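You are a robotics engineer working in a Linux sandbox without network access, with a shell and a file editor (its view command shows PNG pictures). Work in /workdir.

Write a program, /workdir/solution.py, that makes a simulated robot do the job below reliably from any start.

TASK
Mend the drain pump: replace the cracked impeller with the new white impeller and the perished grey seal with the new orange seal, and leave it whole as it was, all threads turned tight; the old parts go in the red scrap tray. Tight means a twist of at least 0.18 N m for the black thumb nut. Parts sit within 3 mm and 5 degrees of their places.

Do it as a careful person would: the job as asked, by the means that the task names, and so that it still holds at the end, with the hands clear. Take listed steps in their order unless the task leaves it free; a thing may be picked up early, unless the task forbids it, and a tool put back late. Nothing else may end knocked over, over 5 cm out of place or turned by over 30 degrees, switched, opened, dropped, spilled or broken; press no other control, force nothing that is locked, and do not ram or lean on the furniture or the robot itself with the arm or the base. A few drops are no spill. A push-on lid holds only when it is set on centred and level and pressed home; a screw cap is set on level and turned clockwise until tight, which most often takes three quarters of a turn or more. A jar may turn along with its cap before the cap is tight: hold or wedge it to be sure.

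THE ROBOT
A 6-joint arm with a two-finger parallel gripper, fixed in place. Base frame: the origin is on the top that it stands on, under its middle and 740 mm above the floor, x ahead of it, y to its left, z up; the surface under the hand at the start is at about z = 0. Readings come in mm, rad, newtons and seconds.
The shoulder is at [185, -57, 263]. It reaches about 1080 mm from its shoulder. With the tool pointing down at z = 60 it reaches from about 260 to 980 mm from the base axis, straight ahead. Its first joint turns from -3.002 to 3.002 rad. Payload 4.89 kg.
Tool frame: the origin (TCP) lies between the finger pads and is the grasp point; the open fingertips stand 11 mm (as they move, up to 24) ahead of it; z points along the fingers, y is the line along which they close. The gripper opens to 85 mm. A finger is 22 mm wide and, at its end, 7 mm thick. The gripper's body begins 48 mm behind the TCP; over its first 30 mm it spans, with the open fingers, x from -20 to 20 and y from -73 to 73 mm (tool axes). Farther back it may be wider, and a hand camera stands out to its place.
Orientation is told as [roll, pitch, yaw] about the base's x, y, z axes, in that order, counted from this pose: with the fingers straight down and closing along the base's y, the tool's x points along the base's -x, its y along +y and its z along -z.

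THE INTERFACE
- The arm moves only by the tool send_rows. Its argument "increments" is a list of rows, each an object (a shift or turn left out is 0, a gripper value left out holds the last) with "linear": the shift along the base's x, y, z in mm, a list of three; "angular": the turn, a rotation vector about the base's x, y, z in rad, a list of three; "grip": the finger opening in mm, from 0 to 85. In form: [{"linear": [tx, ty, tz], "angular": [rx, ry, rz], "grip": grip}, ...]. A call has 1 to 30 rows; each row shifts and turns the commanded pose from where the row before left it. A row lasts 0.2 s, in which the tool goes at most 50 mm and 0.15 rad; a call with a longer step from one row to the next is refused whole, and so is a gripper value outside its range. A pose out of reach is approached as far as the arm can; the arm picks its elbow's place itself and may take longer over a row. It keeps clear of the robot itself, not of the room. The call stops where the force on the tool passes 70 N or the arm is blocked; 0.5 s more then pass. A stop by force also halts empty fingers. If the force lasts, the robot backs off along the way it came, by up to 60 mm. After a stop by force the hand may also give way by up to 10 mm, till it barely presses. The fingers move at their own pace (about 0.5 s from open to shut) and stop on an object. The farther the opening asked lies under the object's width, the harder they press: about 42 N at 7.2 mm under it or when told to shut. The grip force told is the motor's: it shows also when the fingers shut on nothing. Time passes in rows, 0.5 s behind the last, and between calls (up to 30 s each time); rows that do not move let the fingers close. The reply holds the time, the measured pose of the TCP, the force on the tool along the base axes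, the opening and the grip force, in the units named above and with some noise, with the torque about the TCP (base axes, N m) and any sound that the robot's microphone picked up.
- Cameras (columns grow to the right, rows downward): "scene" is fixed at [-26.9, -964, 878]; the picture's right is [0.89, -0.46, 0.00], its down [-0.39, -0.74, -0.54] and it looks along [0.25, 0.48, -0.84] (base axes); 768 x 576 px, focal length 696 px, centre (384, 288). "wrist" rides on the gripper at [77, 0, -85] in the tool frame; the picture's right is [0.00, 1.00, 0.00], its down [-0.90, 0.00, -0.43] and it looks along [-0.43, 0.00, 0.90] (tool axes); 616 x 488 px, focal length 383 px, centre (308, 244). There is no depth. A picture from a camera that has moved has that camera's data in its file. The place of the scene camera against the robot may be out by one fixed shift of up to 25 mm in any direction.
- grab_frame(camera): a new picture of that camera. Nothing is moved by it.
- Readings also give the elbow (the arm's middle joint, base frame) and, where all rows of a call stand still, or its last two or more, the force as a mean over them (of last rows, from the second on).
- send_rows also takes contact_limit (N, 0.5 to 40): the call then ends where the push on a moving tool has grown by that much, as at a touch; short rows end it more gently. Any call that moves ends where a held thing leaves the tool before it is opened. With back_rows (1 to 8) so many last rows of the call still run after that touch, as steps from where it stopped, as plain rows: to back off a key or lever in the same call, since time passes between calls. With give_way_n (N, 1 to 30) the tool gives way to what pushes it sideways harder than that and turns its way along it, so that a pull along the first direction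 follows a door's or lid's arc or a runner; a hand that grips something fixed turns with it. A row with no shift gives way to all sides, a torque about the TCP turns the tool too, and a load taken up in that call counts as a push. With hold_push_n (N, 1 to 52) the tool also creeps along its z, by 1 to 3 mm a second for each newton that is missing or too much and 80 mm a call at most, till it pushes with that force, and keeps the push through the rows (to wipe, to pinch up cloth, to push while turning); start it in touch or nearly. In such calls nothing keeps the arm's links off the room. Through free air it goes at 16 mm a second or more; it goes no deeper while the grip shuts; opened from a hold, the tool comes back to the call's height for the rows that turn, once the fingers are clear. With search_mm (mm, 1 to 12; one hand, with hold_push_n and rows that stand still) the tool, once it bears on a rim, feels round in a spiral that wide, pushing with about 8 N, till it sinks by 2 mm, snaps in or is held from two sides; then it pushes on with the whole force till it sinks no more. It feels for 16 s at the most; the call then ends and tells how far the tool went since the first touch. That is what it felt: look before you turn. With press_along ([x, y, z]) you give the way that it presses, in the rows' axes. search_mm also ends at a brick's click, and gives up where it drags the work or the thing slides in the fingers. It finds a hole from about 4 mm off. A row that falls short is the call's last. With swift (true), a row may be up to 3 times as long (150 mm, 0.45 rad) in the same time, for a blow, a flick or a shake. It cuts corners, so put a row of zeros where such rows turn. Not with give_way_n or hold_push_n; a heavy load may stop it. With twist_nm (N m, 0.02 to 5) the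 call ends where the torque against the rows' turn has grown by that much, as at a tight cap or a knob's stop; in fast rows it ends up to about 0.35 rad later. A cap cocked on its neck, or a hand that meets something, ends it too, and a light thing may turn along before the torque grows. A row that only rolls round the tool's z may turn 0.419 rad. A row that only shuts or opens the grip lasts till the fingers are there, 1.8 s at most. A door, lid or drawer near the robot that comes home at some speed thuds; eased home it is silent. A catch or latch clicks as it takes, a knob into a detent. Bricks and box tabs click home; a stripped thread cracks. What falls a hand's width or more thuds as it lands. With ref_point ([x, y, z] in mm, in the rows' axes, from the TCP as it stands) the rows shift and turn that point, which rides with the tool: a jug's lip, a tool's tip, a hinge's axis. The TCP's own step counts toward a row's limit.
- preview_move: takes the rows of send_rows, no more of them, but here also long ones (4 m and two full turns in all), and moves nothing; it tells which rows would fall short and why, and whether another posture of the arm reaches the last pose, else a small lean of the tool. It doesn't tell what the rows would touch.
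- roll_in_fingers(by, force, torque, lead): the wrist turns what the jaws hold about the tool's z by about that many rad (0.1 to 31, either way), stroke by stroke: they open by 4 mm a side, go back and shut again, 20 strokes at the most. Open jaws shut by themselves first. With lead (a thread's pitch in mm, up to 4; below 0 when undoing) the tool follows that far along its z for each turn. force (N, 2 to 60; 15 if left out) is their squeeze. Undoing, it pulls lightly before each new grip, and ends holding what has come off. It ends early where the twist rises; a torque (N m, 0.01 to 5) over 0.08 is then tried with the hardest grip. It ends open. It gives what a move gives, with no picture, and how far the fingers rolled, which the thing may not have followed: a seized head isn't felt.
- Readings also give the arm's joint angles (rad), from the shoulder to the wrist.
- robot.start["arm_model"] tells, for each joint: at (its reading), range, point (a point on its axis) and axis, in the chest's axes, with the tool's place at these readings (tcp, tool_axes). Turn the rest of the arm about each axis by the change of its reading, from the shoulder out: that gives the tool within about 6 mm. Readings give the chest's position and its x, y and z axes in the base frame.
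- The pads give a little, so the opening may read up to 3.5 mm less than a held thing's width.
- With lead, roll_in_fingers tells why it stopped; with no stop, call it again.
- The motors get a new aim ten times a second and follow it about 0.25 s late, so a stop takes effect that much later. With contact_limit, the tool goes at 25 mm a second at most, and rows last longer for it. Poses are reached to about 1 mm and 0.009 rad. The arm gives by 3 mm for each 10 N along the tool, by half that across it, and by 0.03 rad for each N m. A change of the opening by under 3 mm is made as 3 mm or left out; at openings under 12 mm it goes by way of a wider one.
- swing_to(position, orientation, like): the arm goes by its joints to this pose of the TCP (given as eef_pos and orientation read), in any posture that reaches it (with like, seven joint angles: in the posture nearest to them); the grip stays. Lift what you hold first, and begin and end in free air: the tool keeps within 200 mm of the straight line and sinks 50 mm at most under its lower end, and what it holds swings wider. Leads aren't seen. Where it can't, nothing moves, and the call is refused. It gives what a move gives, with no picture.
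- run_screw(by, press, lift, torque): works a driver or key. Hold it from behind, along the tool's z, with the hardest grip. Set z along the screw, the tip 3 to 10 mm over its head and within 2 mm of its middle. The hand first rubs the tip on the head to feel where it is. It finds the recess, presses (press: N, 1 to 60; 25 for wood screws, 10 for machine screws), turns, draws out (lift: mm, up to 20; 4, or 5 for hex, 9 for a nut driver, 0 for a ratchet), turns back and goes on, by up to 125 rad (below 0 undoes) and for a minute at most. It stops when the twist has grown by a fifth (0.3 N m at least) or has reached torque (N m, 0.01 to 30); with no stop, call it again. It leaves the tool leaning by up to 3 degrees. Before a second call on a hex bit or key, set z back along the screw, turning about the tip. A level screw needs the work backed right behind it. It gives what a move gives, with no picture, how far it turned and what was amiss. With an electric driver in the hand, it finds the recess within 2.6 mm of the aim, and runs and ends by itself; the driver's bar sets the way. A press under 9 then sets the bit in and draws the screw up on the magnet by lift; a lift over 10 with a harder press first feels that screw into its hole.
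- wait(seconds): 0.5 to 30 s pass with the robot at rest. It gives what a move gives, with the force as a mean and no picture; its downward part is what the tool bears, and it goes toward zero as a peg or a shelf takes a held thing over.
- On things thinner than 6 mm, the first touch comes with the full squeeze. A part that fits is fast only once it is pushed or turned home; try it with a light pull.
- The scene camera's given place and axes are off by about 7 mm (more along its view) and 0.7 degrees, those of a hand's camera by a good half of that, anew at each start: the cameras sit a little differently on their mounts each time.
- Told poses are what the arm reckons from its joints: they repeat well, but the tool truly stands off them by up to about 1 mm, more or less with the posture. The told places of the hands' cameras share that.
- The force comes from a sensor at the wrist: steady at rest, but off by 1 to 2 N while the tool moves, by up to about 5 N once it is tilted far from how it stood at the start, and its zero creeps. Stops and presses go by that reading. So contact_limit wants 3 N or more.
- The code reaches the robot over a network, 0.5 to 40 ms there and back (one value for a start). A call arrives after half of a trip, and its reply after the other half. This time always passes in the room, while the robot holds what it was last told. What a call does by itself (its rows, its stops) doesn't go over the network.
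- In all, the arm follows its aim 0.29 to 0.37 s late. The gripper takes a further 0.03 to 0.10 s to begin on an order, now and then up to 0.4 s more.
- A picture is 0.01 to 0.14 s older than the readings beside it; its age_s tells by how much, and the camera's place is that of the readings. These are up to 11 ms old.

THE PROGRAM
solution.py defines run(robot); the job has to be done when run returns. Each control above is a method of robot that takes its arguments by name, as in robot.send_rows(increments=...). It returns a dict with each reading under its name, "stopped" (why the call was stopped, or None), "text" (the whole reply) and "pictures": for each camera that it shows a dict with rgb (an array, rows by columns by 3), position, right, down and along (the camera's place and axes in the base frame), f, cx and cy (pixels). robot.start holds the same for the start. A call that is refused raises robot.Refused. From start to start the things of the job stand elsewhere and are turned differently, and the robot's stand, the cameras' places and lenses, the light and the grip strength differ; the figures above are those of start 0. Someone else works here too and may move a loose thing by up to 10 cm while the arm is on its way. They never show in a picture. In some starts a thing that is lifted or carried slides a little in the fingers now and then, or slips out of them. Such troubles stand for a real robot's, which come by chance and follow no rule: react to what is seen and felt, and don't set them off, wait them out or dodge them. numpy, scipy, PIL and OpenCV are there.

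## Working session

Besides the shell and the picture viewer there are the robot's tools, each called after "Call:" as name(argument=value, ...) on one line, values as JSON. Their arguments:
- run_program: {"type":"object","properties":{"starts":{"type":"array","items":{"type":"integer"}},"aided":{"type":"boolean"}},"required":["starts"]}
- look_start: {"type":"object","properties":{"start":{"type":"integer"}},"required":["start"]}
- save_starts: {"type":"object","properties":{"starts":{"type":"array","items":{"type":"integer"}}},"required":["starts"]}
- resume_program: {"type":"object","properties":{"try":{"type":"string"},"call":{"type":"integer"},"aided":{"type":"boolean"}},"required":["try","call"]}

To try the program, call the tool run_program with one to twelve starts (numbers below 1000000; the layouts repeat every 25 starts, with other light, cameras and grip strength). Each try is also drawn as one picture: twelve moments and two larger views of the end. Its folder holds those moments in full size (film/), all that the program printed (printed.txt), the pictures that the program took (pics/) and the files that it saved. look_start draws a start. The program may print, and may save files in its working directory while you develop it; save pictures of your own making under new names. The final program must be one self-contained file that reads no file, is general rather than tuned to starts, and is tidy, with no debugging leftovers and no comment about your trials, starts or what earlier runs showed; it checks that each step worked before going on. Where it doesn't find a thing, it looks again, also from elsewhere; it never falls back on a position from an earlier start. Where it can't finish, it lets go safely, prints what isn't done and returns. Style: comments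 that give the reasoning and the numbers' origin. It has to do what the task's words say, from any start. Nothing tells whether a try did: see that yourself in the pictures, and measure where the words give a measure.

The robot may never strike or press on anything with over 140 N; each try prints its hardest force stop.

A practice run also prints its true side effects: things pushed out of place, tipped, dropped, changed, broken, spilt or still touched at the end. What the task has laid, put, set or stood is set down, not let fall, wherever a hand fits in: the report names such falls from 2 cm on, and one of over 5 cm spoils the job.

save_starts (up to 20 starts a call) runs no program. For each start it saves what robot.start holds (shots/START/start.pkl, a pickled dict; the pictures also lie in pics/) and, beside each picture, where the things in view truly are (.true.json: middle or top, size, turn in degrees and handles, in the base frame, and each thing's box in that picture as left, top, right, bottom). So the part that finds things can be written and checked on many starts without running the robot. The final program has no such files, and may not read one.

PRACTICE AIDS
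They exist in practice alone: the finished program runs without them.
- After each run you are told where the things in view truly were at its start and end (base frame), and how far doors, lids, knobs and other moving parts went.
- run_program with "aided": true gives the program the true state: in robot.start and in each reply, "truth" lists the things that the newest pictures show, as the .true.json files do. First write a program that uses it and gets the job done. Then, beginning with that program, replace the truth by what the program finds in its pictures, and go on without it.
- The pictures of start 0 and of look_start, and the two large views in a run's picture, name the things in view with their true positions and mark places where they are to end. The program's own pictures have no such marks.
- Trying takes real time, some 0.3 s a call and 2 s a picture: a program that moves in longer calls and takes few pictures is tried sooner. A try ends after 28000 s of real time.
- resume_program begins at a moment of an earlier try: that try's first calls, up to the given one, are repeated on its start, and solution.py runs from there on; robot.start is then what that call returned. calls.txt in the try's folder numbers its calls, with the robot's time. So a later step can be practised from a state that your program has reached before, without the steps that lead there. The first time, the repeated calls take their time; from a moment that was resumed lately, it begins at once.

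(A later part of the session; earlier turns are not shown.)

```bash
cd /workdir && cat src/a_head.py src/b_fit.py src/c_models.py
```

```text
"""Mends the drain pump: a new impeller and a new seal go in, the old ones into the scrap tray.

The thumb nuts and the chamber are taken off and set aside, the worn parts are laid in the tray, the
new ones are pressed home, and the chamber is put back the same way round and screwed down.

Things are found by drawing the edges of simple models onto the wrist camera's pictures; the camera
itself is first calibrated on the pump. A thing is looked at again just before it is touched, and
each step is checked by a picture, the fingers' width, a height or a force. After a mishap the
program finds out how things stand now, and goes on from there.

Units are mm, rad, N and N m; places are in the robot's base frame.
"""
import contextlib
import copy
import itertools
import math

import cv2
import numpy as np
from scipy.spatial.transform import Rotation

PI = math.pi
UP = np.array([0.0, 0.0, 1.0])
FLIP = np.diag([-1.0, 1.0, -1.0])  # the tool's axes at orientation [0, 0, 0]


def wrap(angle, period=2 * PI):
    return (angle + period / 2) % period - period / 2


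def turn(vector):
    return Rotation.from_rotvec(vector).as_matrix()


def rotvec(axes):
    return Rotation.from_matrix(axes).as_rotvec()


def unit(v):
    return v / (np.linalg.norm(v, axis=-1, keepdims=True) + 1e-12)


class Pose:
    """A place and three axes (the columns of R)."""

    def __init__(self, p, R=np.eye(3)):
        self.p, self.R = np.array(p, float), R

    def __call__(self, points):
        return np.asarray(points, float) @ self.R.T + self.p

    def __mul__(self, other):
        return Pose(self(other.p), self.R @ other.R)

    def inverse(self):
        return Pose(-self.R.T @ self.p, self.R.T)

    def moved(self, step):
        """Shifted by step[:3] and turned on the spot by step[3:], in the outer axes."""
        return Pose(self.p + step[:3], turn(step[3:]) @ self.R)

    def raised(self, dz):
        return Pose(self.p + dz * UP, self.R)

    def ahead(self, mm):
        """Shifted along its own z."""
        return Pose(self(mm * UP), self.R)

    def at_height(self, z):
        return self.raised(z - self.p[2])

    def angle_to(self, other):
        return np.linalg.norm(rotvec(other.R @ self.R.T))

    @property
    def yaw(self):
        return math.atan2(-self.R[0, 1], self.R[1, 1])

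    @property
    def tilt(self):
        """A thing's angle from standing upright."""
        return math.acos(np.clip(self.R[2, 2], -1, 1))

    @property
    def lean(self):
        """The tool's angle from pointing straight down."""
        return PI - self.tilt


ORIGIN = Pose([0, 0, 0])


def upright(xy, z, yaw=0.0):
    return Pose([xy[0], xy[1], z], turn(yaw * UP))


def hand(xy, z, yaw, pitch=0.0):
    """The tool pointing down, pitched about the line along which it closes."""
    return Pose([xy[0], xy[1], z], turn(yaw * UP) @ turn([0, pitch, 0]) @ FLIP)


class Shape:
    """A thing's visible edges, and the convex solids that make up its body."""

    def __init__(self):
        self.points = self.tangents = self.corners = self.normals = np.zeros((0, 3))
        self.levels, self.firsts = np.zeros(0), np.zeros(0, int)  # the solids' faces, and where each solid's begin
        self.rods = []

    def edge(self, points, tangents):
        self.points = np.vstack([self.points, points])
        self.tangents = np.vstack([self.tangents, np.broadcast_to(tangents, points.shape)])
        return self

    def line(self, a, b):
        a, b = np.array(a, float), np.array(b, float)
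        n = max(2, int(np.linalg.norm(b - a) / 3))
        return self.edge(a + np.outer(np.linspace(0, 1, n + 2)[1:-1], b - a), unit(b - a))

    def circle(self, radius, z, at=ORIGIN):
        out = compass(max(16, int(3 * radius)))
        return self.edge(at(radius * out + z * UP), np.cross(UP, out) @ at.R.T)

    def body(self, corners, normals, levels, firsts, at):
        self.firsts = np.r_[self.firsts, firsts + len(self.levels)]
        self.corners = np.vstack([self.corners, at(corners)])
        self.normals = np.vstack([self.normals, normals @ at.R.T])
        self.levels = np.r_[self.levels, levels + normals @ at.R.T @ at.p]
        return self

    def solid(self, outline, z0, z1, at=ORIGIN):
        flat = np.array([[c[0], c[1], 0.0] for c in outline])
        sides = unit(np.cross(np.roll(flat, -1, 0) - flat, UP))
        sides *= np.sign(sides[0] @ (flat[0] - flat.mean(0)))
        return self.body(np.vstack([flat + z0 * UP, flat + z1 * UP]), np.vstack([sides, UP, -UP]),
                         np.r_[np.sum(sides * flat, 1), z1, -z0], 0, at)

    def block(self, outline, z0, z1):
        for z in (z0, z1):
            for a, b in zip(outline, outline[1:] + outline[:1]):
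                self.line([*a, z], [*b, z])
        return self.solid(outline, z0, z1)

    def rod(self, radius, z0, z1, at=ORIGIN, rims=None):
        for z in (z0, z1) if rims is None else rims:
            self.circle(radius, z, at)
        self.rods = self.rods + [(radius, z0, z1, at)]
        return self.solid(radius * compass(24), z0, z1, at)

    def tube(self, inner, outer, z0, z1):
        self.rods = self.rods + [(outer, z0, z1, ORIGIN)]
        out = compass(24)
        for a, b in zip(out, np.roll(out, 1, 0)):
            self.solid([(inner + 0.3) * a, outer * a, outer * b, (inner + 0.3) * b], z0, z1)
        return self.circle(inner, z0).circle(inner, z1).circle(outer, z0).circle(outer, z1)

    def plus(self, other, at=ORIGIN):
        """A new shape: this one with another fixed to it."""
        both = copy.copy(self).edge(at(other.points), other.tangents @ at.R.T)
        both.rods = self.rods + [(r, z0, z1, at * own) for r, z0, z1, own in other.rods]
        return both.body(other.corners, other.normals, other.levels, other.firsts, at)

    def beyond(self, core):
        """A new shape with only the edges that were added to this core, at thrice as many points."""
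        rest, first = copy.copy(self), len(core.points)
        rest.points = np.vstack([self.points[first:] + along * self.tangents[first:] for along in (-1, 0, 1)])
        rest.tangents, rest.rods = np.tile(self.tangents[first:], (3, 1)), self.rods[len(core.rods):]
        return rest

    def edges_from(self, eye):
        """All edges, with the rods' outlines as an eye at this place sees them."""
        seen = Shape().edge(self.points, self.tangents)
        for radius, z0, z1, at in self.rods:
            x, y, _ = at.inverse()(eye)
            if math.hypot(x, y) > 2 * radius and z1 - z0 > 6:
                for side in (-1, 1):
                    angle = math.atan2(y, x) + side * math.acos(radius / math.hypot(x, y))
                    foot = radius * np.array([math.cos(angle), math.sin(angle), 0])
                    seen.line(at(foot + z0 * UP), at(foot + z1 * UP))
        return seen.points, seen.tangents

    def hides(self, points, eye):
        """Which points have one of the solids between them and the eye."""
        # Shrunk by 0.15 mm, so that a solid doesn't hide its own front edges.
        gap = self.levels - 0.15 - points @ self.normals.T
        rate = (eye - points) @ self.normals.T
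        t = gap / np.where(np.abs(rate) < 1e-9, 1e-9, rate)
        enter = np.maximum.reduceat(np.where(rate < 0, t, 0), self.firsts, 1)
        leave = np.minimum.reduceat(np.where(rate >= 0, t, 1), self.firsts, 1)
        return np.any(enter < leave, 1)

    def gaps(self, points):
        """About how far the points are from the body; below 0 inside it."""
        return np.maximum.reduceat(points @ self.normals.T - self.levels, self.firsts, 1).min(1)


def compass(n):
    angles = np.arange(n) * 2 * PI / n
    return np.stack([np.cos(angles), np.sin(angles), 0 * angles], 1)


def rectangle(x0, x1, y0, y1):
    return [(x0, y0), (x1, y0), (x1, y1), (x0, y1)]


def tip_ahead(opening):
    """How far the fingertips stand ahead of the TCP: they swing on links 57.5 mm long."""
    return math.sqrt(57.5 ** 2 - (37 - (85.4 - opening) / 2) ** 2) - 33


def fingers(opening):
    """The gripper in the tool's frame, 2 mm too large so that its edges aren't matched."""
    shape, tip = Shape(), tip_ahead(opening)
    for side in (-1, 1):
        pad = side * (opening / 2 - 2)
        shape.solid(rectangle(-13, 13, pad, pad + side * 12), tip - 40, tip + 2)
        shape.solid(rectangle(-15, 15, pad, pad + side * 21), tip - 50, tip - 16)
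        shape.solid(rectangle(-21, 21, pad, side * 75), tip - 80, tip - 36)
    return shape.solid(rectangle(-22, 22, -75, 75), -110, -46)


class View:
    """One picture, with the camera's place corrected by what calibration has found."""

    def __init__(self, picture, tool=None, opening=85.0, fault=None, gains=1.0):
        self.rgb = picture['rgb'].astype(np.float32)
        axes = np.array([picture['right'], picture['down'], picture['along']]).T
        self.told = Pose(picture['position'], Rotation.from_matrix(axes).as_matrix())
        self.f, self.centre = picture['f'], np.array([picture['cx'], picture['cy']]) - 0.5
        self.tool, self.gains = tool, gains
        self.fault = np.zeros(6) if fault is None else fault
        self.blockers = Shape() if tool is None else Shape().plus(fingers(opening), tool)
        # The power lifts the dark parts, so that black on grey still makes an edge.
        self.tone = cv2.GaussianBlur((self.rgb / 255) ** 0.7, (0, 0), 0.6)
        self.grain = {}

    def from_tool(self):
        """The same picture, with the tool's frame for its world."""
        view, back = copy.copy(self), self.tool.inverse()
        view.told, view.blockers = back * self.told, Shape().plus(self.blockers, back)
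        return view

    def behind(self, shape, pose=ORIGIN):
        """The same picture, knowing that this shape hides what lies behind it."""
        view = copy.copy(self)
        view.blockers = self.blockers.plus(shape, pose)
        return view

    def camera(self, fault=None):
        fault = self.fault if fault is None else fault
        return self.told * Pose(fault[:3], turn(fault[3:6]))

    def project(self, points, fault=None):
        local = self.camera(fault).inverse()(points)
        return self.centre + self.f * local[..., :2] / np.maximum(local[..., 2:], 1.0)

    def mask(self, colour):
        return colour(*tints(cv2.GaussianBlur(self.rgb * self.gains, (0, 0), 0.8))).astype(np.float32)

    def inside(self, pixels, margin=3):
        size = np.array(self.rgb.shape[1::-1])
        return np.all((pixels > margin) & (pixels < size - 1 - margin), -1)

    def outline(self, shape, pose, blocked=True):
        """The shape's edges in view: points in its own frame, pixels and normals there."""
        eye = self.camera().p
        points, tangents = shape.edges_from(pose.inverse()(eye))
        pixels = self.project(pose(points))
        ahead = self.project(pose(points + 0.5 * tangents)) - pixels
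        length = np.linalg.norm(ahead, axis=1)
        keep = self.inside(pixels) & (length > 0.25 * length.max()) & ~shape.hides(points, pose.inverse()(eye))
        if blocked:
            keep[keep] = ~self.blockers.hides(pose(points[keep]), eye)
        return points[keep], pixels[keep], unit(ahead[keep])[:, ::-1] * [1, -1]

    def nearest_edges(self, pixels, normals, reach):
        """Along each normal, the offset in pixels and the strength of the likeliest edge."""
        steps = np.arange(-reach - 1, reach + 1.1, 0.5)
        profile = 0
        for aside in (-1.2, 0, 1.2):
            spots = (pixels + aside * normals[:, ::-1] * [1, -1])[:, None] + normals[:, None] * steps[:, None]
            profile = profile + sample(self.tone, spots) / 3
        slope = np.linalg.norm(profile[:, 2:] - profile[:, :-2], axis=2)
        left, middle, right = slope[:, :-2], slope[:, 1:-1], slope[:, 2:]
        merit = np.where((middle >= left) & (middle > right), np.sqrt(middle), 0) * np.exp(-(steps[2:-2] / reach) ** 2)
        pick = np.arange(len(pixels)), merit.argmax(1)
        bend = np.minimum(left[pick] - 2 * middle[pick] + right[pick], -1e-6)
        offsets = steps[2:-2][pick[1]] + np.clip(0.25 * (left[pick] - right[pick]) / bend, -0.25, 0.25)
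        return offsets, np.where(merit[pick] > 0, middle[pick], 0)

    def edge_field(self, blur):
        """Edge strength by direction (as the doubled angle), spread over some pixels."""
        if blur not in self.grain:
            gx, gy = (cv2.Sobel(self.tone, cv2.CV_32F, *d) / 8 for d in ((1, 0), (0, 1)))
            field = np.dstack([(gx * gx - gy * gy).sum(2), (2 * gx * gy).sum(2)])
            field /= np.linalg.norm(field, axis=2, keepdims=True) + CLEAR_EDGE ** 2
            self.grain[blur] = cv2.GaussianBlur(field, (0, 0), blur)
        return self.grain[blur]


CLEAR_EDGE = 0.025  # step in tone per pixel; the cameras' grain stays under half of it


def sample(image, pixels):
    pixels = pixels.astype(np.float32)
    return cv2.remap(image, pixels[..., 0], pixels[..., 1], cv2.INTER_LINEAR)


def slide(view, shape, pose, span, turns=(0.0,)):
    """The best match when the shape is slid over its plane by up to span and turned."""
    scale = view.f / np.linalg.norm(view.camera().p - pose.p)
    step = max(1.5 / scale, span / 14)
    field = view.edge_field(round(max(1.0, 0.6 * step * scale), 1))
    shifts = np.arange(-math.ceil(span / step), math.ceil(span / step) + 1) * step
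    shifts = np.array([[x, y, 0] for x in shifts for y in shifts])
    best = (-1.0, pose)
    for angle in turns:
        turned = pose.moved([0, 0, 0, 0, 0, angle])
        points, _, normals = view.outline(shape, turned)
        if len(points) < 12:
            continue
        every = max(1, len(points) // 200)
        points, (nx, ny) = points[::every], normals[::every].T
        seen = sample(field, view.project(turned(points) + shifts[:, None]))
        scores = (seen[..., 0] * (nx * nx - ny * ny) + seen[..., 1] * 2 * nx * ny).mean(1)
        if scores.max() > best[0]:
            best = (scores.max(), Pose(turned.p + shifts[scores.argmax()], turned.R))
    return best


def solve(matches, pose, freedom, fault, trust):
    """Robust least squares of edge offsets over the pose and the camera's fault.

    freedom and trust hold how far each of their numbers may be expected to go; 0 fixes it.
    """
    spread = np.r_[freedom, trust]
    free = np.flatnonzero(spread)

    def offsets(x):
        moved = pose.moved(x[:6])
        return np.concatenate([np.sum((view.project(moved(points), fault + x[6:]) - pixels) * normals, 1)
                               for view, points, pixels, normals, _ in matches])

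    strength = np.concatenate([m[4] for m in matches])
    x = np.zeros(len(spread))
    first = offsets(x)
    slopes = np.stack([(offsets(1e-3 * spread[i] * np.eye(len(x))[i]) - first) / 1e-3 for i in free], 1)
    known = (np.r_[np.zeros(6), fault] / np.where(spread > 0, spread, 1))[free]
    step = np.zeros(len(free))
    for _ in range(8):
        left = first + slopes @ step
        width = max(0.35, 1.5 * np.median(np.abs(left[strength > 0.3])) if strength.max() > 0.3 else 1)
        weights = strength / (1 + (left / width) ** 2) / width ** 2
        step = -np.linalg.solve(slopes.T * weights @ slopes + np.eye(len(free)), slopes.T * weights @ first + known)
    x[free] = step * spread[free]
    return pose.moved(x[:6]), fault + x[6:]


def match(view, shape, pose, reach):
    points, pixels, normals = view.outline(shape, pose)
    if len(points) == 0:
        return view, points, pixels, normals, np.zeros(0)
    offsets, strength = view.nearest_edges(pixels, normals, reach)
    return view, points, pixels + normals * offsets[:, None], normals, strength ** 2 / (strength ** 2 + CLEAR_EDGE ** 2)


ON_TOP = (5, 5, 0, 0, 0, 0.1)  # a thing on a level top can only slide and turn
NO_FAULT = np.zeros(6)


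def fit(views, shape, pose, freedom=ON_TOP, trust=NO_FAULT, reaches=(4, 3, 2, 2, 1.5)):
    """Draws the shape onto the pictures' edges. Gives the pose and the share of edges met."""
    fault = views[0].fault
    for reach in reaches:
        matches = [match(view, shape, pose, reach) for view in views]
        if sum(len(m[1]) for m in matches) < 12:
            return pose, 0.0
        pose, fault = solve(matches, pose, freedom, fault, trust)
        for view in views:
            view.fault = fault
    return pose, float(np.mean([agreement(view, shape, pose) for view in views]))


def edges_met(view, shape, pose):
    """Which of the shape's edge points the picture shows within a pixel."""
    points, pixels, normals = view.outline(shape, pose)
    if len(points) < 12:
        return np.zeros(1, bool)
    offsets, strength = view.nearest_edges(pixels, normals, 2)
    return (np.abs(offsets) < 1) & (strength > 0.7 * CLEAR_EDGE)


def agreement(view, shape, pose):
    return float(edges_met(view, shape, pose).mean())


def evidence(views, shape, pose):
    """The edges met beyond the half that chance may give, so that a hidden shape proves nothing."""
    return sum(np.sum(edges_met(view, shape, pose) - 0.5) for view in views) / len(shape.points)


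# The things as measured in the wrist camera's pictures, in mm. Each has its origin in the middle
# of its underside, save the motor, whose heights count from the table. The studs lie along the
# pump's x, the outlet points along its -y.
BOARD, FLANGE, BOSS, SHAFT, EAR, STUD_TOP, STUD_X = 9.0, 75.0, 85.0, 104.0, 117.0, 131.0, 54.0
IMPELLER_SEAT, TRAY_FLOOR, LEAFLET = 88.0, 4.0, 270.0
THREAD = 6.0  # a nut rises by this much before its thread lets go
LEAD = 1.0  # and by this much in one turn

# What is round in the chamber and in an impeller; the search begins with that.
POT = Shape().rod(33.1, 0, 39.8).rod(15.1, 42, 69.8, rims=[69.8]).circle(12.2, 69.8)
HUB = Shape().rod(19.1, 0, 1.8).rod(7.55, 1.8, 22.7, rims=[22.7]).circle(6.3, 24.7)
NUT = Shape().rod(13.55, 7.3, 16.6).rod(8.35, 0.3, 7.3, rims=[0.3]).circle(3.1, 0).circle(3.1, 18)
SEAL = Shape().tube(23.3, 27.85, 1.6, 11.4)


def make_motor():
    shape = Shape().block(rectangle(-84.9, 84.9, -59.8, 59.8), BOARD, 23)
    half = [(68, -14), (68, 14), (22, 40), (-22, 40)]
    shape.block(half + [(-x, -y) for x, y in half], 70, 73.8)
    shape.solid(rectangle(-28, 28, -53, -20), 25, 62).solid(rectangle(-33, 33, -25, 25), 21, 70)
    shape.rod(22.7, FLANGE, 84.8, rims=[84.8]).solid(3 * compass(6), BOSS, SHAFT)
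    for x in (-STUD_X, STUD_X):
        shape.rod(2.8, FLANGE, 129.5, Pose([x, 0, 0]), rims=[129.5])
    return shape


def make_chamber():
    shape = Shape().plus(POT)
    for side in (-1, 1):
        ear = [(side * 34, -12), (side * 66.2, -12), (side * 66.2, 12), (side * 34, 12)]
        shape.solid(ear, 35, 41.8).circle(4.1, 41.8, Pose([side * STUD_X, 0, 0]))
        for z in (35, 41.8):
            for a, b in zip(ear, ear[1:]):
                shape.line([*a, z], [*b, z])
    outlet = Pose([0, 0, 24.8], turn([PI / 2, 0, 0]))
    return shape.rod(10.1, 33, 54, outlet, rims=[]).solid(11 * compass(24), 54, 59, outlet).circle(9.7, 60.1, outlet)


def make_impeller():
    shape, vane = HUB, Shape().solid(rectangle(7, 18.7, -1.2, 1.2), 2, 12.4)
    for y in (-1.2, 1.2):
        vane.line([7.5, y, 12.4], [18.7, y, 12.4]).line([18.7, y, 2.6], [18.7, y, 12.4])
    for k in range(4):
        shape = shape.plus(vane, upright((0, 0), 0, k * PI / 2))
    return shape


def make_tray():
    shape = Shape().solid(rectangle(-72, 72, -57, 57), 0, TRAY_FLOOR)
    for k, (along, out) in enumerate([(75, 60), (60, 75)] * 2):
        wall = Shape().solid(rectangle(-along, along, out - 2.4, out), 0, 27.1)
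        for y in (out - 2.4, out):
            wall.line([13 - along, y, 27.1], [along - 13, y, 27.1])  # the corners are rounded
        shape = shape.plus(wall, upright((0, 0), 0, k * PI / 2))
    return shape


MOTOR, CHAMBER, IMPELLER, TRAY = make_motor(), make_chamber(), make_impeller(), make_tray()
```

```bash
cd /workdir && cat src/d_search.py src/e_arm.py
```

```text
def tints(rgb):
    """Red over green and green over blue, as shares of the whole light, and the brightness."""
    r, g, b = np.moveaxis(rgb, -1, 0)
    whole = r + g + b + 1
    return (r - g) / whole, (g - b) / whole, whole / 3


def white_balance(rgb):
    """Gains that undo a camera's colour cast, by the table's green."""
    pixels = cv2.GaussianBlur(rgb.astype(np.float32), (0, 0), 1.5).reshape(-1, 3)
    green = pixels[is_green(*tints(pixels))]
    if len(green) < 2000:
        return np.ones(3, np.float32)
    mean = np.median(green, 0)
    return (TABLE_GREEN * mean.sum() / mean).astype(np.float32)


TABLE_GREEN = np.array([0.301, 0.379, 0.320])  # its shares of red, green and blue in white light


# Colours only point out where to try a shape, so their bounds are wide enough for any cast.
def is_wood(rg, gb, light):
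    yellow = np.interp(light, (190, 235), (0.068, 0.035))  # glare washes it out
    return (rg > -0.003) & (rg < 0.11) & (gb > yellow / 2) & (gb < 0.15) & (rg + gb > yellow) & (light > 70)


def is_green(rg, gb, light):
    return (rg < -0.035) & (gb > 0.005) & (light > 30)


def is_blue(rg, gb, light):
    return (rg + gb < -0.08) & (gb < -0.03) & (light > 25)


def is_red(rg, gb, light):
    return (rg > 0.13) & (gb < 0.05) & (light > 35)


def is_orange(rg, gb, light):
    return (rg > 0.13) & (gb > 0.03) & (light > 35)


def is_pale(rg, gb, light):
    return (rg > -0.03) & (rg < 0.05) & (np.abs(gb) < 0.035) & (light > 95)


def is_grey(rg, gb, light):
    return (np.abs(rg + 0.01) < 0.03) & (gb > -0.06) & (gb < 0.025) & (light > 70)


def is_stained(rg, gb, light):
    return (rg > 0) & (rg < 0.12) & (gb > 0.02) & (light > 50) & (light < 170)


def is_dark(rg, gb, light):
    return (np.abs(rg) < 0.07) & (np.abs(gb) < 0.07) & (light < 105)


def is_dull(rg, gb, light):
    return is_dark(rg, gb, 0.7 * light)


class Kind:
    """A kind of thing, as the search knows it.

    Its colour covers a patch of about this size at this level over its origin. It looks the same
    after a turn by period (0 for a round thing); core is the part of its shape that is round.
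    """

    def __init__(self, shape, colour, size, level, top, period=0.0, core=None):
        self.shape, self.colour, self.core = shape, colour, core or shape
        self.size, self.level, self.top, self.period = size, level, top, period
        self.radius = size[0] / 2

    def turns(self):
        """The turns to try from the patch's own; a step moves the rim by some 5 mm."""
        step = 5 / self.radius
        if self.period < PI:
            return np.arange(0, self.period + 1e-9, step)
        return np.concatenate([half + step * np.arange(-3, 4) for half in np.arange(0, self.period - 1, PI)])

    def middle(self, pose):
        return pose.ahead(self.top / 2).p

    def turned_in(self, view, pose):
        """From its core's pose, the thing's pose and share of edges met, at up to 45 degrees about its axis.

        The core's edges fit at any turn, so each turn is tried with the other edges alone.
        """
        if not self.period:
            return pose, agreement(view, self.shape, pose)
        most, marks = min(self.period / 2, PI / 4), self.shape.beyond(self.core)
        poses = (pose * upright((0, 0), 0, angle) for angle in np.arange(-most, most, 0.5 / self.radius))
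        pose = max(poses, key=lambda p: slide(view, marks, p, 0)[0])
        return fit([view], self.shape, pose, (0.3, 0.3, 0, 0, 0, 0.02), reaches=(2, 2, 1.5))


class Chart:
    """A square grid on the table, seen from above."""

    def __init__(self, middle, reach, cell):
        steps = np.arange(-reach, reach + cell, cell)
        self.xy = np.stack(np.meshgrid(middle[0] + steps, middle[1] + steps, indexing='ij'), -1)
        self.cell = cell

    def paint(self, views, colour, z):
        """Which cells, at this height, show this colour in any of the views."""
        cells = np.dstack([self.xy, np.full(self.xy.shape[:2], z)])
        return np.max([sample(view.mask(colour), view.project(cells)) for view in views], 0)

    def patches(self, layer, size):
        """How much better the layer fills a rectangle than the band round it, and at which turn."""
        band = 4 + 0.12 * size[0]
        half = math.ceil((math.hypot(*size) / 2 + band) / self.cell)
        x, y = np.mgrid[-half:half + 1, -half:half + 1] * self.cell
        angles = np.arange(18) * PI / 18 if size[0] != size[1] else np.zeros(1)
        scores = []
        for c, s in zip(np.cos(angles), np.sin(angles)):
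            beyond = np.maximum(np.abs(c * x + s * y) - size[0] / 2, np.abs(c * y - s * x) - size[1] / 2)
            inner, outer = beyond <= 0, (beyond > 0) & (beyond <= band)
            scores.append(cv2.filter2D(layer, -1, (inner / inner.sum() - outer / outer.sum()).astype(np.float32)))
        return np.max(scores, 0), angles[np.argmax(scores, 0)]

    def blur(self, layer, mm):
        return cv2.GaussianBlur(layer.astype(np.float32), (0, 0), mm / self.cell)

    def opened(self, mask, mm):
        """The mask without what is narrower than this."""
        size = round(mm / self.cell) | 1
        brush = cv2.getStructuringElement(cv2.MORPH_ELLIPSE, (size, size))
        return cv2.morphologyEx(mask.astype(np.uint8), cv2.MORPH_OPEN, brush) > 0

    def depth(self, mask):
        """How far each cell lies inside the mask, in mm; below 0 outside it."""
        inner, outer = (cv2.distanceTransform(m.astype(np.uint8), cv2.DIST_L2, 5) for m in (mask, ~mask))
        return np.clip(inner - outer, -1e4, 1e4) * self.cell

    def hull(self, xy):
        """The mask of all that lies between these points."""
        mask = np.zeros(self.xy.shape[:2], np.uint8)
        if len(xy):
            cv2.fillConvexPoly(mask, cv2.convexHull(self.index(xy)[:, ::-1].astype(np.int32)), 1)
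        return mask > 0

    def index(self, xy):
        index = np.round((np.asarray(xy)[..., :2] - self.xy[0, 0]) / self.cell).astype(int)
        return np.clip(index, 0, len(self.xy) - 1)

    def at(self, layer, xy):
        index = self.index(xy)
        return layer[index[..., 0], index[..., 1]]

    def away(self, xy):
        return np.linalg.norm(self.xy - np.asarray(xy)[:2], axis=-1)

    def peaks(self, layer, least, apart, count):
        layer, found = layer.copy(), []
        while len(found) < count and layer.max() > least:
            found.append(self.xy.reshape(-1, 2)[layer.argmax()])
            layer[self.away(found[-1]) < apart] = least
        return found


def board_guesses(view, hub):
    """Where, in the arm's reach, a view from afar shows the most wood with blue on it."""
    chart = Chart(hub, 1000, 8)
    wood = chart.paint([view], is_wood, BOARD)
    blue = chart.paint([view], is_blue, BOARD) * (chart.blur(wood, 50) > 0.2)
    reach = (chart.away(hub) > 380) & (chart.away(hub) < 760)
    return chart.peaks(chart.blur(wood + 4 * blue, 120) * reach, 0.1, 350, 2)


class Ground:
    """What pictures from above tell of the work top round a place on the board.

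    Each layer tells how far a cell lies inside: the board, bare wood or table, the room that board
    and table make up together, and the space that is free of anything tall.
    """

    def __init__(self, views, middle, hub):
        chart = self.chart = Chart(middle, 600, 4)
        wood, green, red = (chart.paint(views, colour, BOARD) > 0.5 for colour in (is_wood, is_green, is_red))
        # The pump and the mat may cut the board's wood in pieces. Other wood lies far off, and what
        # passes for wood on the leaflet is narrow.
        _, pieces = cv2.connectedComponents(chart.opened(wood, 24).astype(np.uint8))
        board = chart.hull(chart.xy[np.isin(pieces, pieces[chart.opened(wood, 72) & (chart.away(middle) < 280)])])
        self.board = chart.depth(board)
        self.bare = np.maximum(chart.depth(~chart.opened(~wood, 8) & board),
                               chart.depth(~chart.opened(~green, 8) & ~board))
        _, pieces = cv2.connectedComponents((~chart.opened(~(board | green | red), 44)).astype(np.uint8))
        room = pieces == max(1, chart.at(pieces, middle))
        self.room = chart.depth(room)
        # Whatever else is near the board counts as tall, like the leaflet; only the robot's foot doesn't.
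        self.free = chart.depth(room | (self.board < -240) | (chart.away(hub) < 260))

    def height(self, xy, margin=2.0):
        """The ground's height, with the board taken as larger by the margin."""
        return BOARD * (self.chart.at(self.board, xy) > -margin)


def sightings(views, kind, chart, allowed, height):
    """Upright poses at which a thing's colour stands out, with how well its shape fits, the best first.

    height tells for a place how high the thing's origin would lie there.
    """
    paint = chart.paint(views, kind.colour, height(chart.xy.mean((0, 1))) + kind.level)
    scores, angles = chart.patches(paint, kind.size)
    found = []
    for xy in chart.peaks(scores * allowed, max(0.06, 0.2 * (scores * allowed).max()), kind.radius, 6):
        guess = upright(xy, height(xy), chart.at(angles, xy))
        view = max(views, key=lambda v: len(v.outline(kind.shape, guess)[0]))
        _, pose = slide(view, kind.shape, guess, 10 + 0.15 * kind.radius, kind.turns())
        pose, share = fit([view], kind.shape, pose)
        found.append((share, pose))
    return sorted(found, key=lambda f: -f[0])


BOX = np.array([80.0, 80.0, 28.0])  # within this, a thing's picture shifts but hardly changes
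# Axes that point every way, some 22 degrees apart.
ATTITUDES = [turn(heading * UP) @ turn([0, tilt, 0]) for tilt in np.arange(9) * PI / 8
             for heading in np.linspace(0, 2 * PI, max(1, round(16 * math.sin(tilt))), endpoint=False)]


class Hunt:
    """The search of several close views for a part that may lie any way up.

    possible tells of a pose whether the part can lie so.
    """

    def __init__(self, views, kind, possible):
        self.views, self.kind, self.possible = views, kind, possible
        self.radius = kind.core.corners[:, 0].max()
        self.step = 0.12 * self.radius  # in mm, and about as many pixels
        self.edges = [self.edge_maps(view) for view in views]
        self.pose, self.merit = None, 0.0

    def edge_maps(self, view):
        """For twelve directions, one map under another: how near an edge of the part's colour runs that way."""
        coloured = cv2.dilate(view.mask(self.kind.colour), np.ones((7, 7), np.uint8))
        brush = cv2.getStructuringElement(cv2.MORPH_ELLIPSE, (round(1.8 * self.step) | 1,) * 2)
        maps = (np.maximum(0, view.edge_field(0.1) @ way[:2]) ** 2 * coloured for way in compass(12).astype(np.float32))
        return np.vstack([cv2.GaussianBlur(cv2.dilate(m, brush), (0, 0), 0.45 * self.step) for m in maps])

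    def scores(self, shape, pose, spots):
        """For each view, how well its maps bear out the shape when it is slid by each of the spots."""
        for view, edges, slid in zip(self.views, self.edges, spots):
            _, pixels, normals = view.outline(shape, pose, blocked=False)
            ways = np.round(np.arctan2(normals[:, 1], normals[:, 0]) * 12 / PI) % 12
            pixels = (pixels + np.outer(ways, [0, len(view.rgb)]))[::len(pixels) // 60 + 1]
            yield sample(edges, pixels + slid[:, None]).mean(1) if len(pixels) >= 12 else np.zeros(len(slid))

    def guesses(self, middle):
        """Slides the part's round core through a box in all attitudes. Gives the best few at two places."""
        sides = (np.arange(-side / 2, side / 2 + self.step, self.step) for side in BOX)
        shifts = np.stack(np.meshgrid(*sides), -1).reshape(-1, 3)
        # Shifts that fall on the same spot of a picture are scored once.
        slid = (np.round((view.project(middle + shifts) - view.project(middle)) / self.step) for view in self.views)
        spots, indices = zip(*(np.unique(steps * self.step, axis=0, return_inverse=True) for steps in slid))

        def score(pose):
            return sum(seen[index.ravel()] for seen, index in zip(self.scores(self.kind.core, pose, spots), indices))

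        poses = [Pose(middle, axes).ahead(-self.kind.top / 2) for axes in ATTITUDES]
        scores = np.array([score(pose) for pose in poses]) / len(self.views)
        for _ in range(2):
            if scores.max() < 0.38:
                return
            near = np.linalg.norm((shifts - shifts[scores.max(0).argmax()])[:, :2], axis=1) < 1.5 * self.radius
            for k in np.argsort(-scores[:, near].max(1))[:5]:
                yield Pose(poses[k].p + shifts[near][scores[k, near].argmax()], poses[k].R)
            scores[:, near] = 0

    def spun(self, guess):
        """The core's pose from a guess, turned about its axis till the rest of the shape fits best."""
        pose, _ = fit(self.views, self.kind.core, guess, (3, 3, 3, 0.2, 0.2, 0.2), reaches=(5, 4, 3, 2))
        angles = np.arange(0, self.kind.period + 1e-9, 4 / self.kind.radius)
        poses = (pose * upright((0, 0), 0, angle) for angle in angles)
        return max(poses, key=lambda p: sum(self.scores(self.kind.shape, p, np.zeros((len(self.views), 1, 2))))[0])

    def weigh(self, guess):
        pose, _ = fit(self.views, self.kind.shape, guess, (2, 2, 2, 0.1, 0.1, 0.1))
        merit = evidence(self.views, self.kind.shape, pose)
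        if merit > self.merit and self.possible(pose):
            self.pose, self.merit = pose, merit

    def through(self, middles):
        """Searches the boxes round these points in turn. Gives the part's pose, or None.

        The evidence for a part comes to 0.55 and more; clutter gives 0.35 at the most.
        """
        for middle in middles:
            for guess in self.guesses(middle):
                self.weigh(self.spun(guess))
            if self.merit > 0.5:
                break
        if self.pose is None:
            return None
        # A fit may have caught the wrong ones of like edges, so it is begun anew from all round.
        for guess in self.guesses(self.kind.middle(self.pose)):
            self.weigh(self.spun(guess))
        self.weigh(self.pose * upright((0, 0), 0, PI))
        self.weigh(self.pose.ahead(self.kind.top) * Pose([0, 0, 0], FLIP))
        for nudge in np.diag([3, 3, 4, 0.15, 0.15, 0.15]):
            self.weigh(self.pose.moved(nudge))
            self.weigh(self.pose.moved(-nudge))
        return self.pose if self.merit > 0.42 else None


class Mishap(Exception):
    """A step went wrong in a way that a fresh look and another try may mend."""


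class Dropped(Mishap):
    """What the hand carried has left it."""


STILL = {}  # a row that doesn't move
ROLL = 2.85  # the wrist rolls to 3.05 rad either way
WRIST = 242.0  # its middle lies this far behind the TCP
STIFFNESS = np.array([6.5, 6.5, 3.0])  # N per mm, with the tool pointing down


class Arm:
    """Moves in the base frame. Every move counts from the measured pose, so errors don't add up."""

    def __init__(self, robot):
        self.robot, start = robot, robot.start
        self.heard, self.carrying = '', False
        self.note(start)
        model = start['arm_model']
        self.hub = (start['chest position'] + np.array(model['point'][0]) @ start['chest axes'])[:2]
        # The wrist stands this far beside the plane in which the arm bends.
        self.side = abs(np.subtract(model['tcp'], model['point'][0]) @ model['axis'][1])
        self.mount = self.tool.inverse() * View(start['pictures']['wrist']).told

    def note(self, reply):
        self.tool = Pose(reply['eef_pos'], Rotation.from_euler('xyz', reply['orientation']).as_matrix() @ FLIP)
        self.opening, self.roll = reply['grip_width'], reply['joint angles'][6]
        self.force, self.twist = np.array(reply.get('mean force', reply['contact_force'])), reply['torque'][2]
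        self.heard += str(reply.get('heard', ''))
        self.stopped = reply['stopped'] or next((key for key in reply if 'out of reach' in key), '')

    def call(self, rows, **options):
        try:
            self.note(self.robot.send_rows(increments=rows, **options))
        except self.robot.Refused as refusal:
            raise Mishap(f'a move was refused ({refusal})') from None

    def send(self, rows, **options):
        """Runs the rows and tells whether they all ran."""
        for first in range(0, len(rows), 30):
            self.call(rows[first:first + 30], **options)
            stopped = self.stopped
            if self.carrying and 'left the tool' in stopped:
                self.call([STILL] * 3)  # emptied fingers shut in this time
            if self.carrying and self.opening < 3:
                raise Dropped('the part slipped from the fingers')
            if stopped:
                return False
        return True

    # The arm's build

    def heading(self, tool):
        """The first joint's angle at this pose."""
        x, y = tool.ahead(-WRIST).p[:2] - self.hub
        return math.atan2(y, x) - math.asin(min(1.0, self.side / math.hypot(x, y)))

    def hinge(self, tool):
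        """The axis about which shoulder and elbow bend at this pose."""
        return turn(self.heading(tool) * UP)[:, 1]

    def roll_at(self, tool):
        x, y, _ = self.hinge(tool) @ tool.R
        return math.atan2(x, y)

    def rolled(self, xy, z, roll, pitch=0.0):
        """The pose at this place in which the wrist has about this roll."""
        return hand(xy, z, self.heading(hand(xy, z, 0)) - roll, pitch)

    def balls(self, tool, opening, width):
        """Middles and radii of balls that fill the hand and the wrist, for fingers that shut on this width."""
        pad, tip = opening / 2, tip_ahead(width)
        finger = [(x, pad + 3.5, tip - back, 3.5) for x in (-7.5, 0, 7.5) for back in (3.5, 10.5, 17.5)]
        finger += [(x, pad + 8, tip - 28, 10) for x in (-3, 3)] + [(0, pad + 12, tip - 50, 16), (0, 52, -42, 21)]
        body = [(0, 0, -back, r) for back, r in ((68, 20), (95, 42), (140, 42), (190, 50), (WRIST, 55))]
        camera = [(82, 0, -92, 28)]
        balls = np.array(finger + [(x, -y, z, r) for x, y, z, r in finger] + body + camera)
        # The joint before the wrist lies 100 mm from it, and the forearm ends beside that.
        hinge = self.hinge(tool)
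        joint = tool.ahead(-WRIST).p + 100 * unit(np.cross(hinge, tool.R[:, 2]))
        return np.vstack([tool(balls[:, :3]), joint, joint - self.side * hinge]), np.r_[balls[:, 3], 55, 55]

    # Moves

    def path(self, start, goal, step=45.0, angle=0.14):
        """Rows that go round the robot, and turn the way that keeps the wrist off its stops."""
        def polar(pose):
            x, y = pose.p[:2] - self.hub
            lean = rotvec(turn(-pose.yaw * UP) @ pose.R @ FLIP)
            return np.r_[math.hypot(x, y), math.atan2(y, x), pose.p[2], pose.yaw, lean]

        begin = polar(start)
        change = polar(goal) - begin
        change[1] = wrap(change[1])
        way_round = wrap(self.heading(goal) - self.heading(start)) - self.roll_at(goal) + self.roll_at(start)
        change[3] = way_round + wrap(change[3] - way_round)
        length = np.linalg.norm([change[0], change[1] * (begin[0] + max(0, change[0])), change[2]])
        count = max(1, math.ceil(max(length / step, (abs(change[3]) + np.linalg.norm(change[4:])) / angle)))
        rows, last = [], start
        for share in np.arange(1, count + 1) / count:
            r, bearing, z, yaw, *lean = begin + share * change
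            xy = self.hub + [r * math.cos(bearing), r * math.sin(bearing)]
            here = Pose([*xy, z], turn(yaw * UP) @ turn(lean) @ FLIP)
            rows.append({'linear': (here.p - last.p).tolist(), 'angular': rotvec(here.R @ last.R.T).tolist()})
            last = here
        return rows

    def reaches(self, goal, clear):
        over = goal.at_height(clear + 150 * goal.lean)
        rows = self.path(self.tool, over, 120, 0.6) + self.path(over, goal, 120)
        try:
            return 'would fall short' not in self.robot.preview_move(increments=rows)
        except self.robot.Refused:
            return False

    def go(self, goal, opening=None):
        """A move through free air, as far as the arm reaches. Tells whether it got there."""
        for _ in range(3):
            rows = self.path(self.tool, goal) + [STILL]
            if opening is not None:
                rows[0]['grip'] = opening
            if self.send(rows) or 'reach' in self.stopped:
                return not self.stopped
            # Fingertips that pressed on a part count as having held it; that stop is harmless.
            if self.stopped and 'left the tool' not in self.stopped:
                break
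        raise Mishap('the arm met something on its way')

    def cross(self, goal, opening):
        """A move high up. Where the direct way is barred, it goes upright and farther from the mast behind the arm."""
        if self.go(goal, opening):
            return
        for pose in (self.tool, goal):
            x, y = pose.p[:2] - self.hub
            xy = self.hub + turn(-0.1 * math.atan2(y, x) * UP)[:2, :2] @ (x, y)
            self.go(self.rolled(xy, pose.p[2], self.roll_at(pose)), opening)
        self.go(goal)

    def creep(self, goal, limit, step):
        """A slow move that ends at a touch. Tells whether it did."""
        self.send(self.path(self.tool, goal, step), contact_limit=limit)
        return 'force' in self.stopped

    def feel(self, z, limit=3.0, step=1.5):
        return self.creep(self.tool.at_height(z), limit, step)

    def rise(self, z):
        if self.tool.p[2] < z - 3:
            self.go(self.tool.at_height(z))

    def travel(self, goal, clear, opening=None):
        """Up to the clear height, across, and down by feel; a small correction is made where the hand is."""
        def far():
            return np.linalg.norm((goal.p - self.tool.p)[:2]) > 12 or self.tool.angle_to(goal) > 0.2

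        # A leaning hand swings its wrist wide and low.
        over, high = max(goal.p[2], clear + 150 * goal.lean), clear + 150 * max(goal.lean, self.tool.lean)
        if far() or over == goal.p[2]:
            self.rise(high)
            self.cross(goal.at_height(max(over, high)), opening)
            if high > over + 5:
                self.go(goal.at_height(over))
        elif opening is not None and abs(opening - self.opening) > 2:
            self.grip(opening)
        if goal.p[2] < over and (far() or self.creep(goal, 10, 10)):
            raise Mishap("the hand didn't get down to its place")

    def settle(self, goal):
        """A move ends up to 1 mm off its aim; a few small ones halve that."""
        for _ in range(3):
            if np.abs(goal.p - self.tool.p).max() < 0.5 and self.tool.angle_to(goal) < 0.012:
                return
            self.send(self.path(self.tool, goal))

    def lower(self, goal, limit=5.0, up=UP):
        """Comes down on the goal, mending its line on the way. Tells whether it touched.

        The joints' play depends on the way they last moved, so the corrections go downward too.
        """
        for above in (8, 3, 0):
            if (self.tool.p - goal.p) @ up > above + 1 or above == 0:
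                if self.creep(Pose(goal.p + above * up, goal.R), limit, 4 if above else 1.5):
                    return True
        return False

    def ease(self):
        """Gives way to what pushes on the hand, so that it doesn't jump when the fingers open."""
        for _ in range(3):
            self.send([STILL, STILL])
            if np.abs(self.force).max() < 2 + 5 * self.tool.lean:  # leaning puts the sensor off
                return
            self.send([{'linear': np.clip(0.9 * self.force / STIFFNESS, -15, 15).tolist()}])

    def grip(self, opening, rest=0):
        self.send([{'grip': opening}] + [STILL] * rest)

    def spin(self, angle, lead=0.0, step=0.41, **options):
        """Turns about the vertical, rising by lead for each turn anticlockwise."""
        count = max(1, math.ceil(abs(angle) / step))
        row = {'angular': [0, 0, angle / count], 'linear': [0, 0, lead * angle / count / (2 * PI)]}
        return self.send([row] * count, **options)

    def press(self, force):
        """Pushes down ever harder, till something snaps home or the force is reached."""
        self.heard = ''
        for _ in range(30):
            if self.force[2] > force or 'snap' in self.heard:
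                return
            # Pushed along the tool, the arm also leans sideways; that is taken out as it comes.
            shift = np.clip(0.7 * self.force / STIFFNESS, -1, 1)
            shift[2] = -np.clip((force + 2 - self.force[2]) / STIFFNESS[2], 0.7, 2.5)
            self.send([{'linear': shift.tolist()}, STILL, STILL])
```

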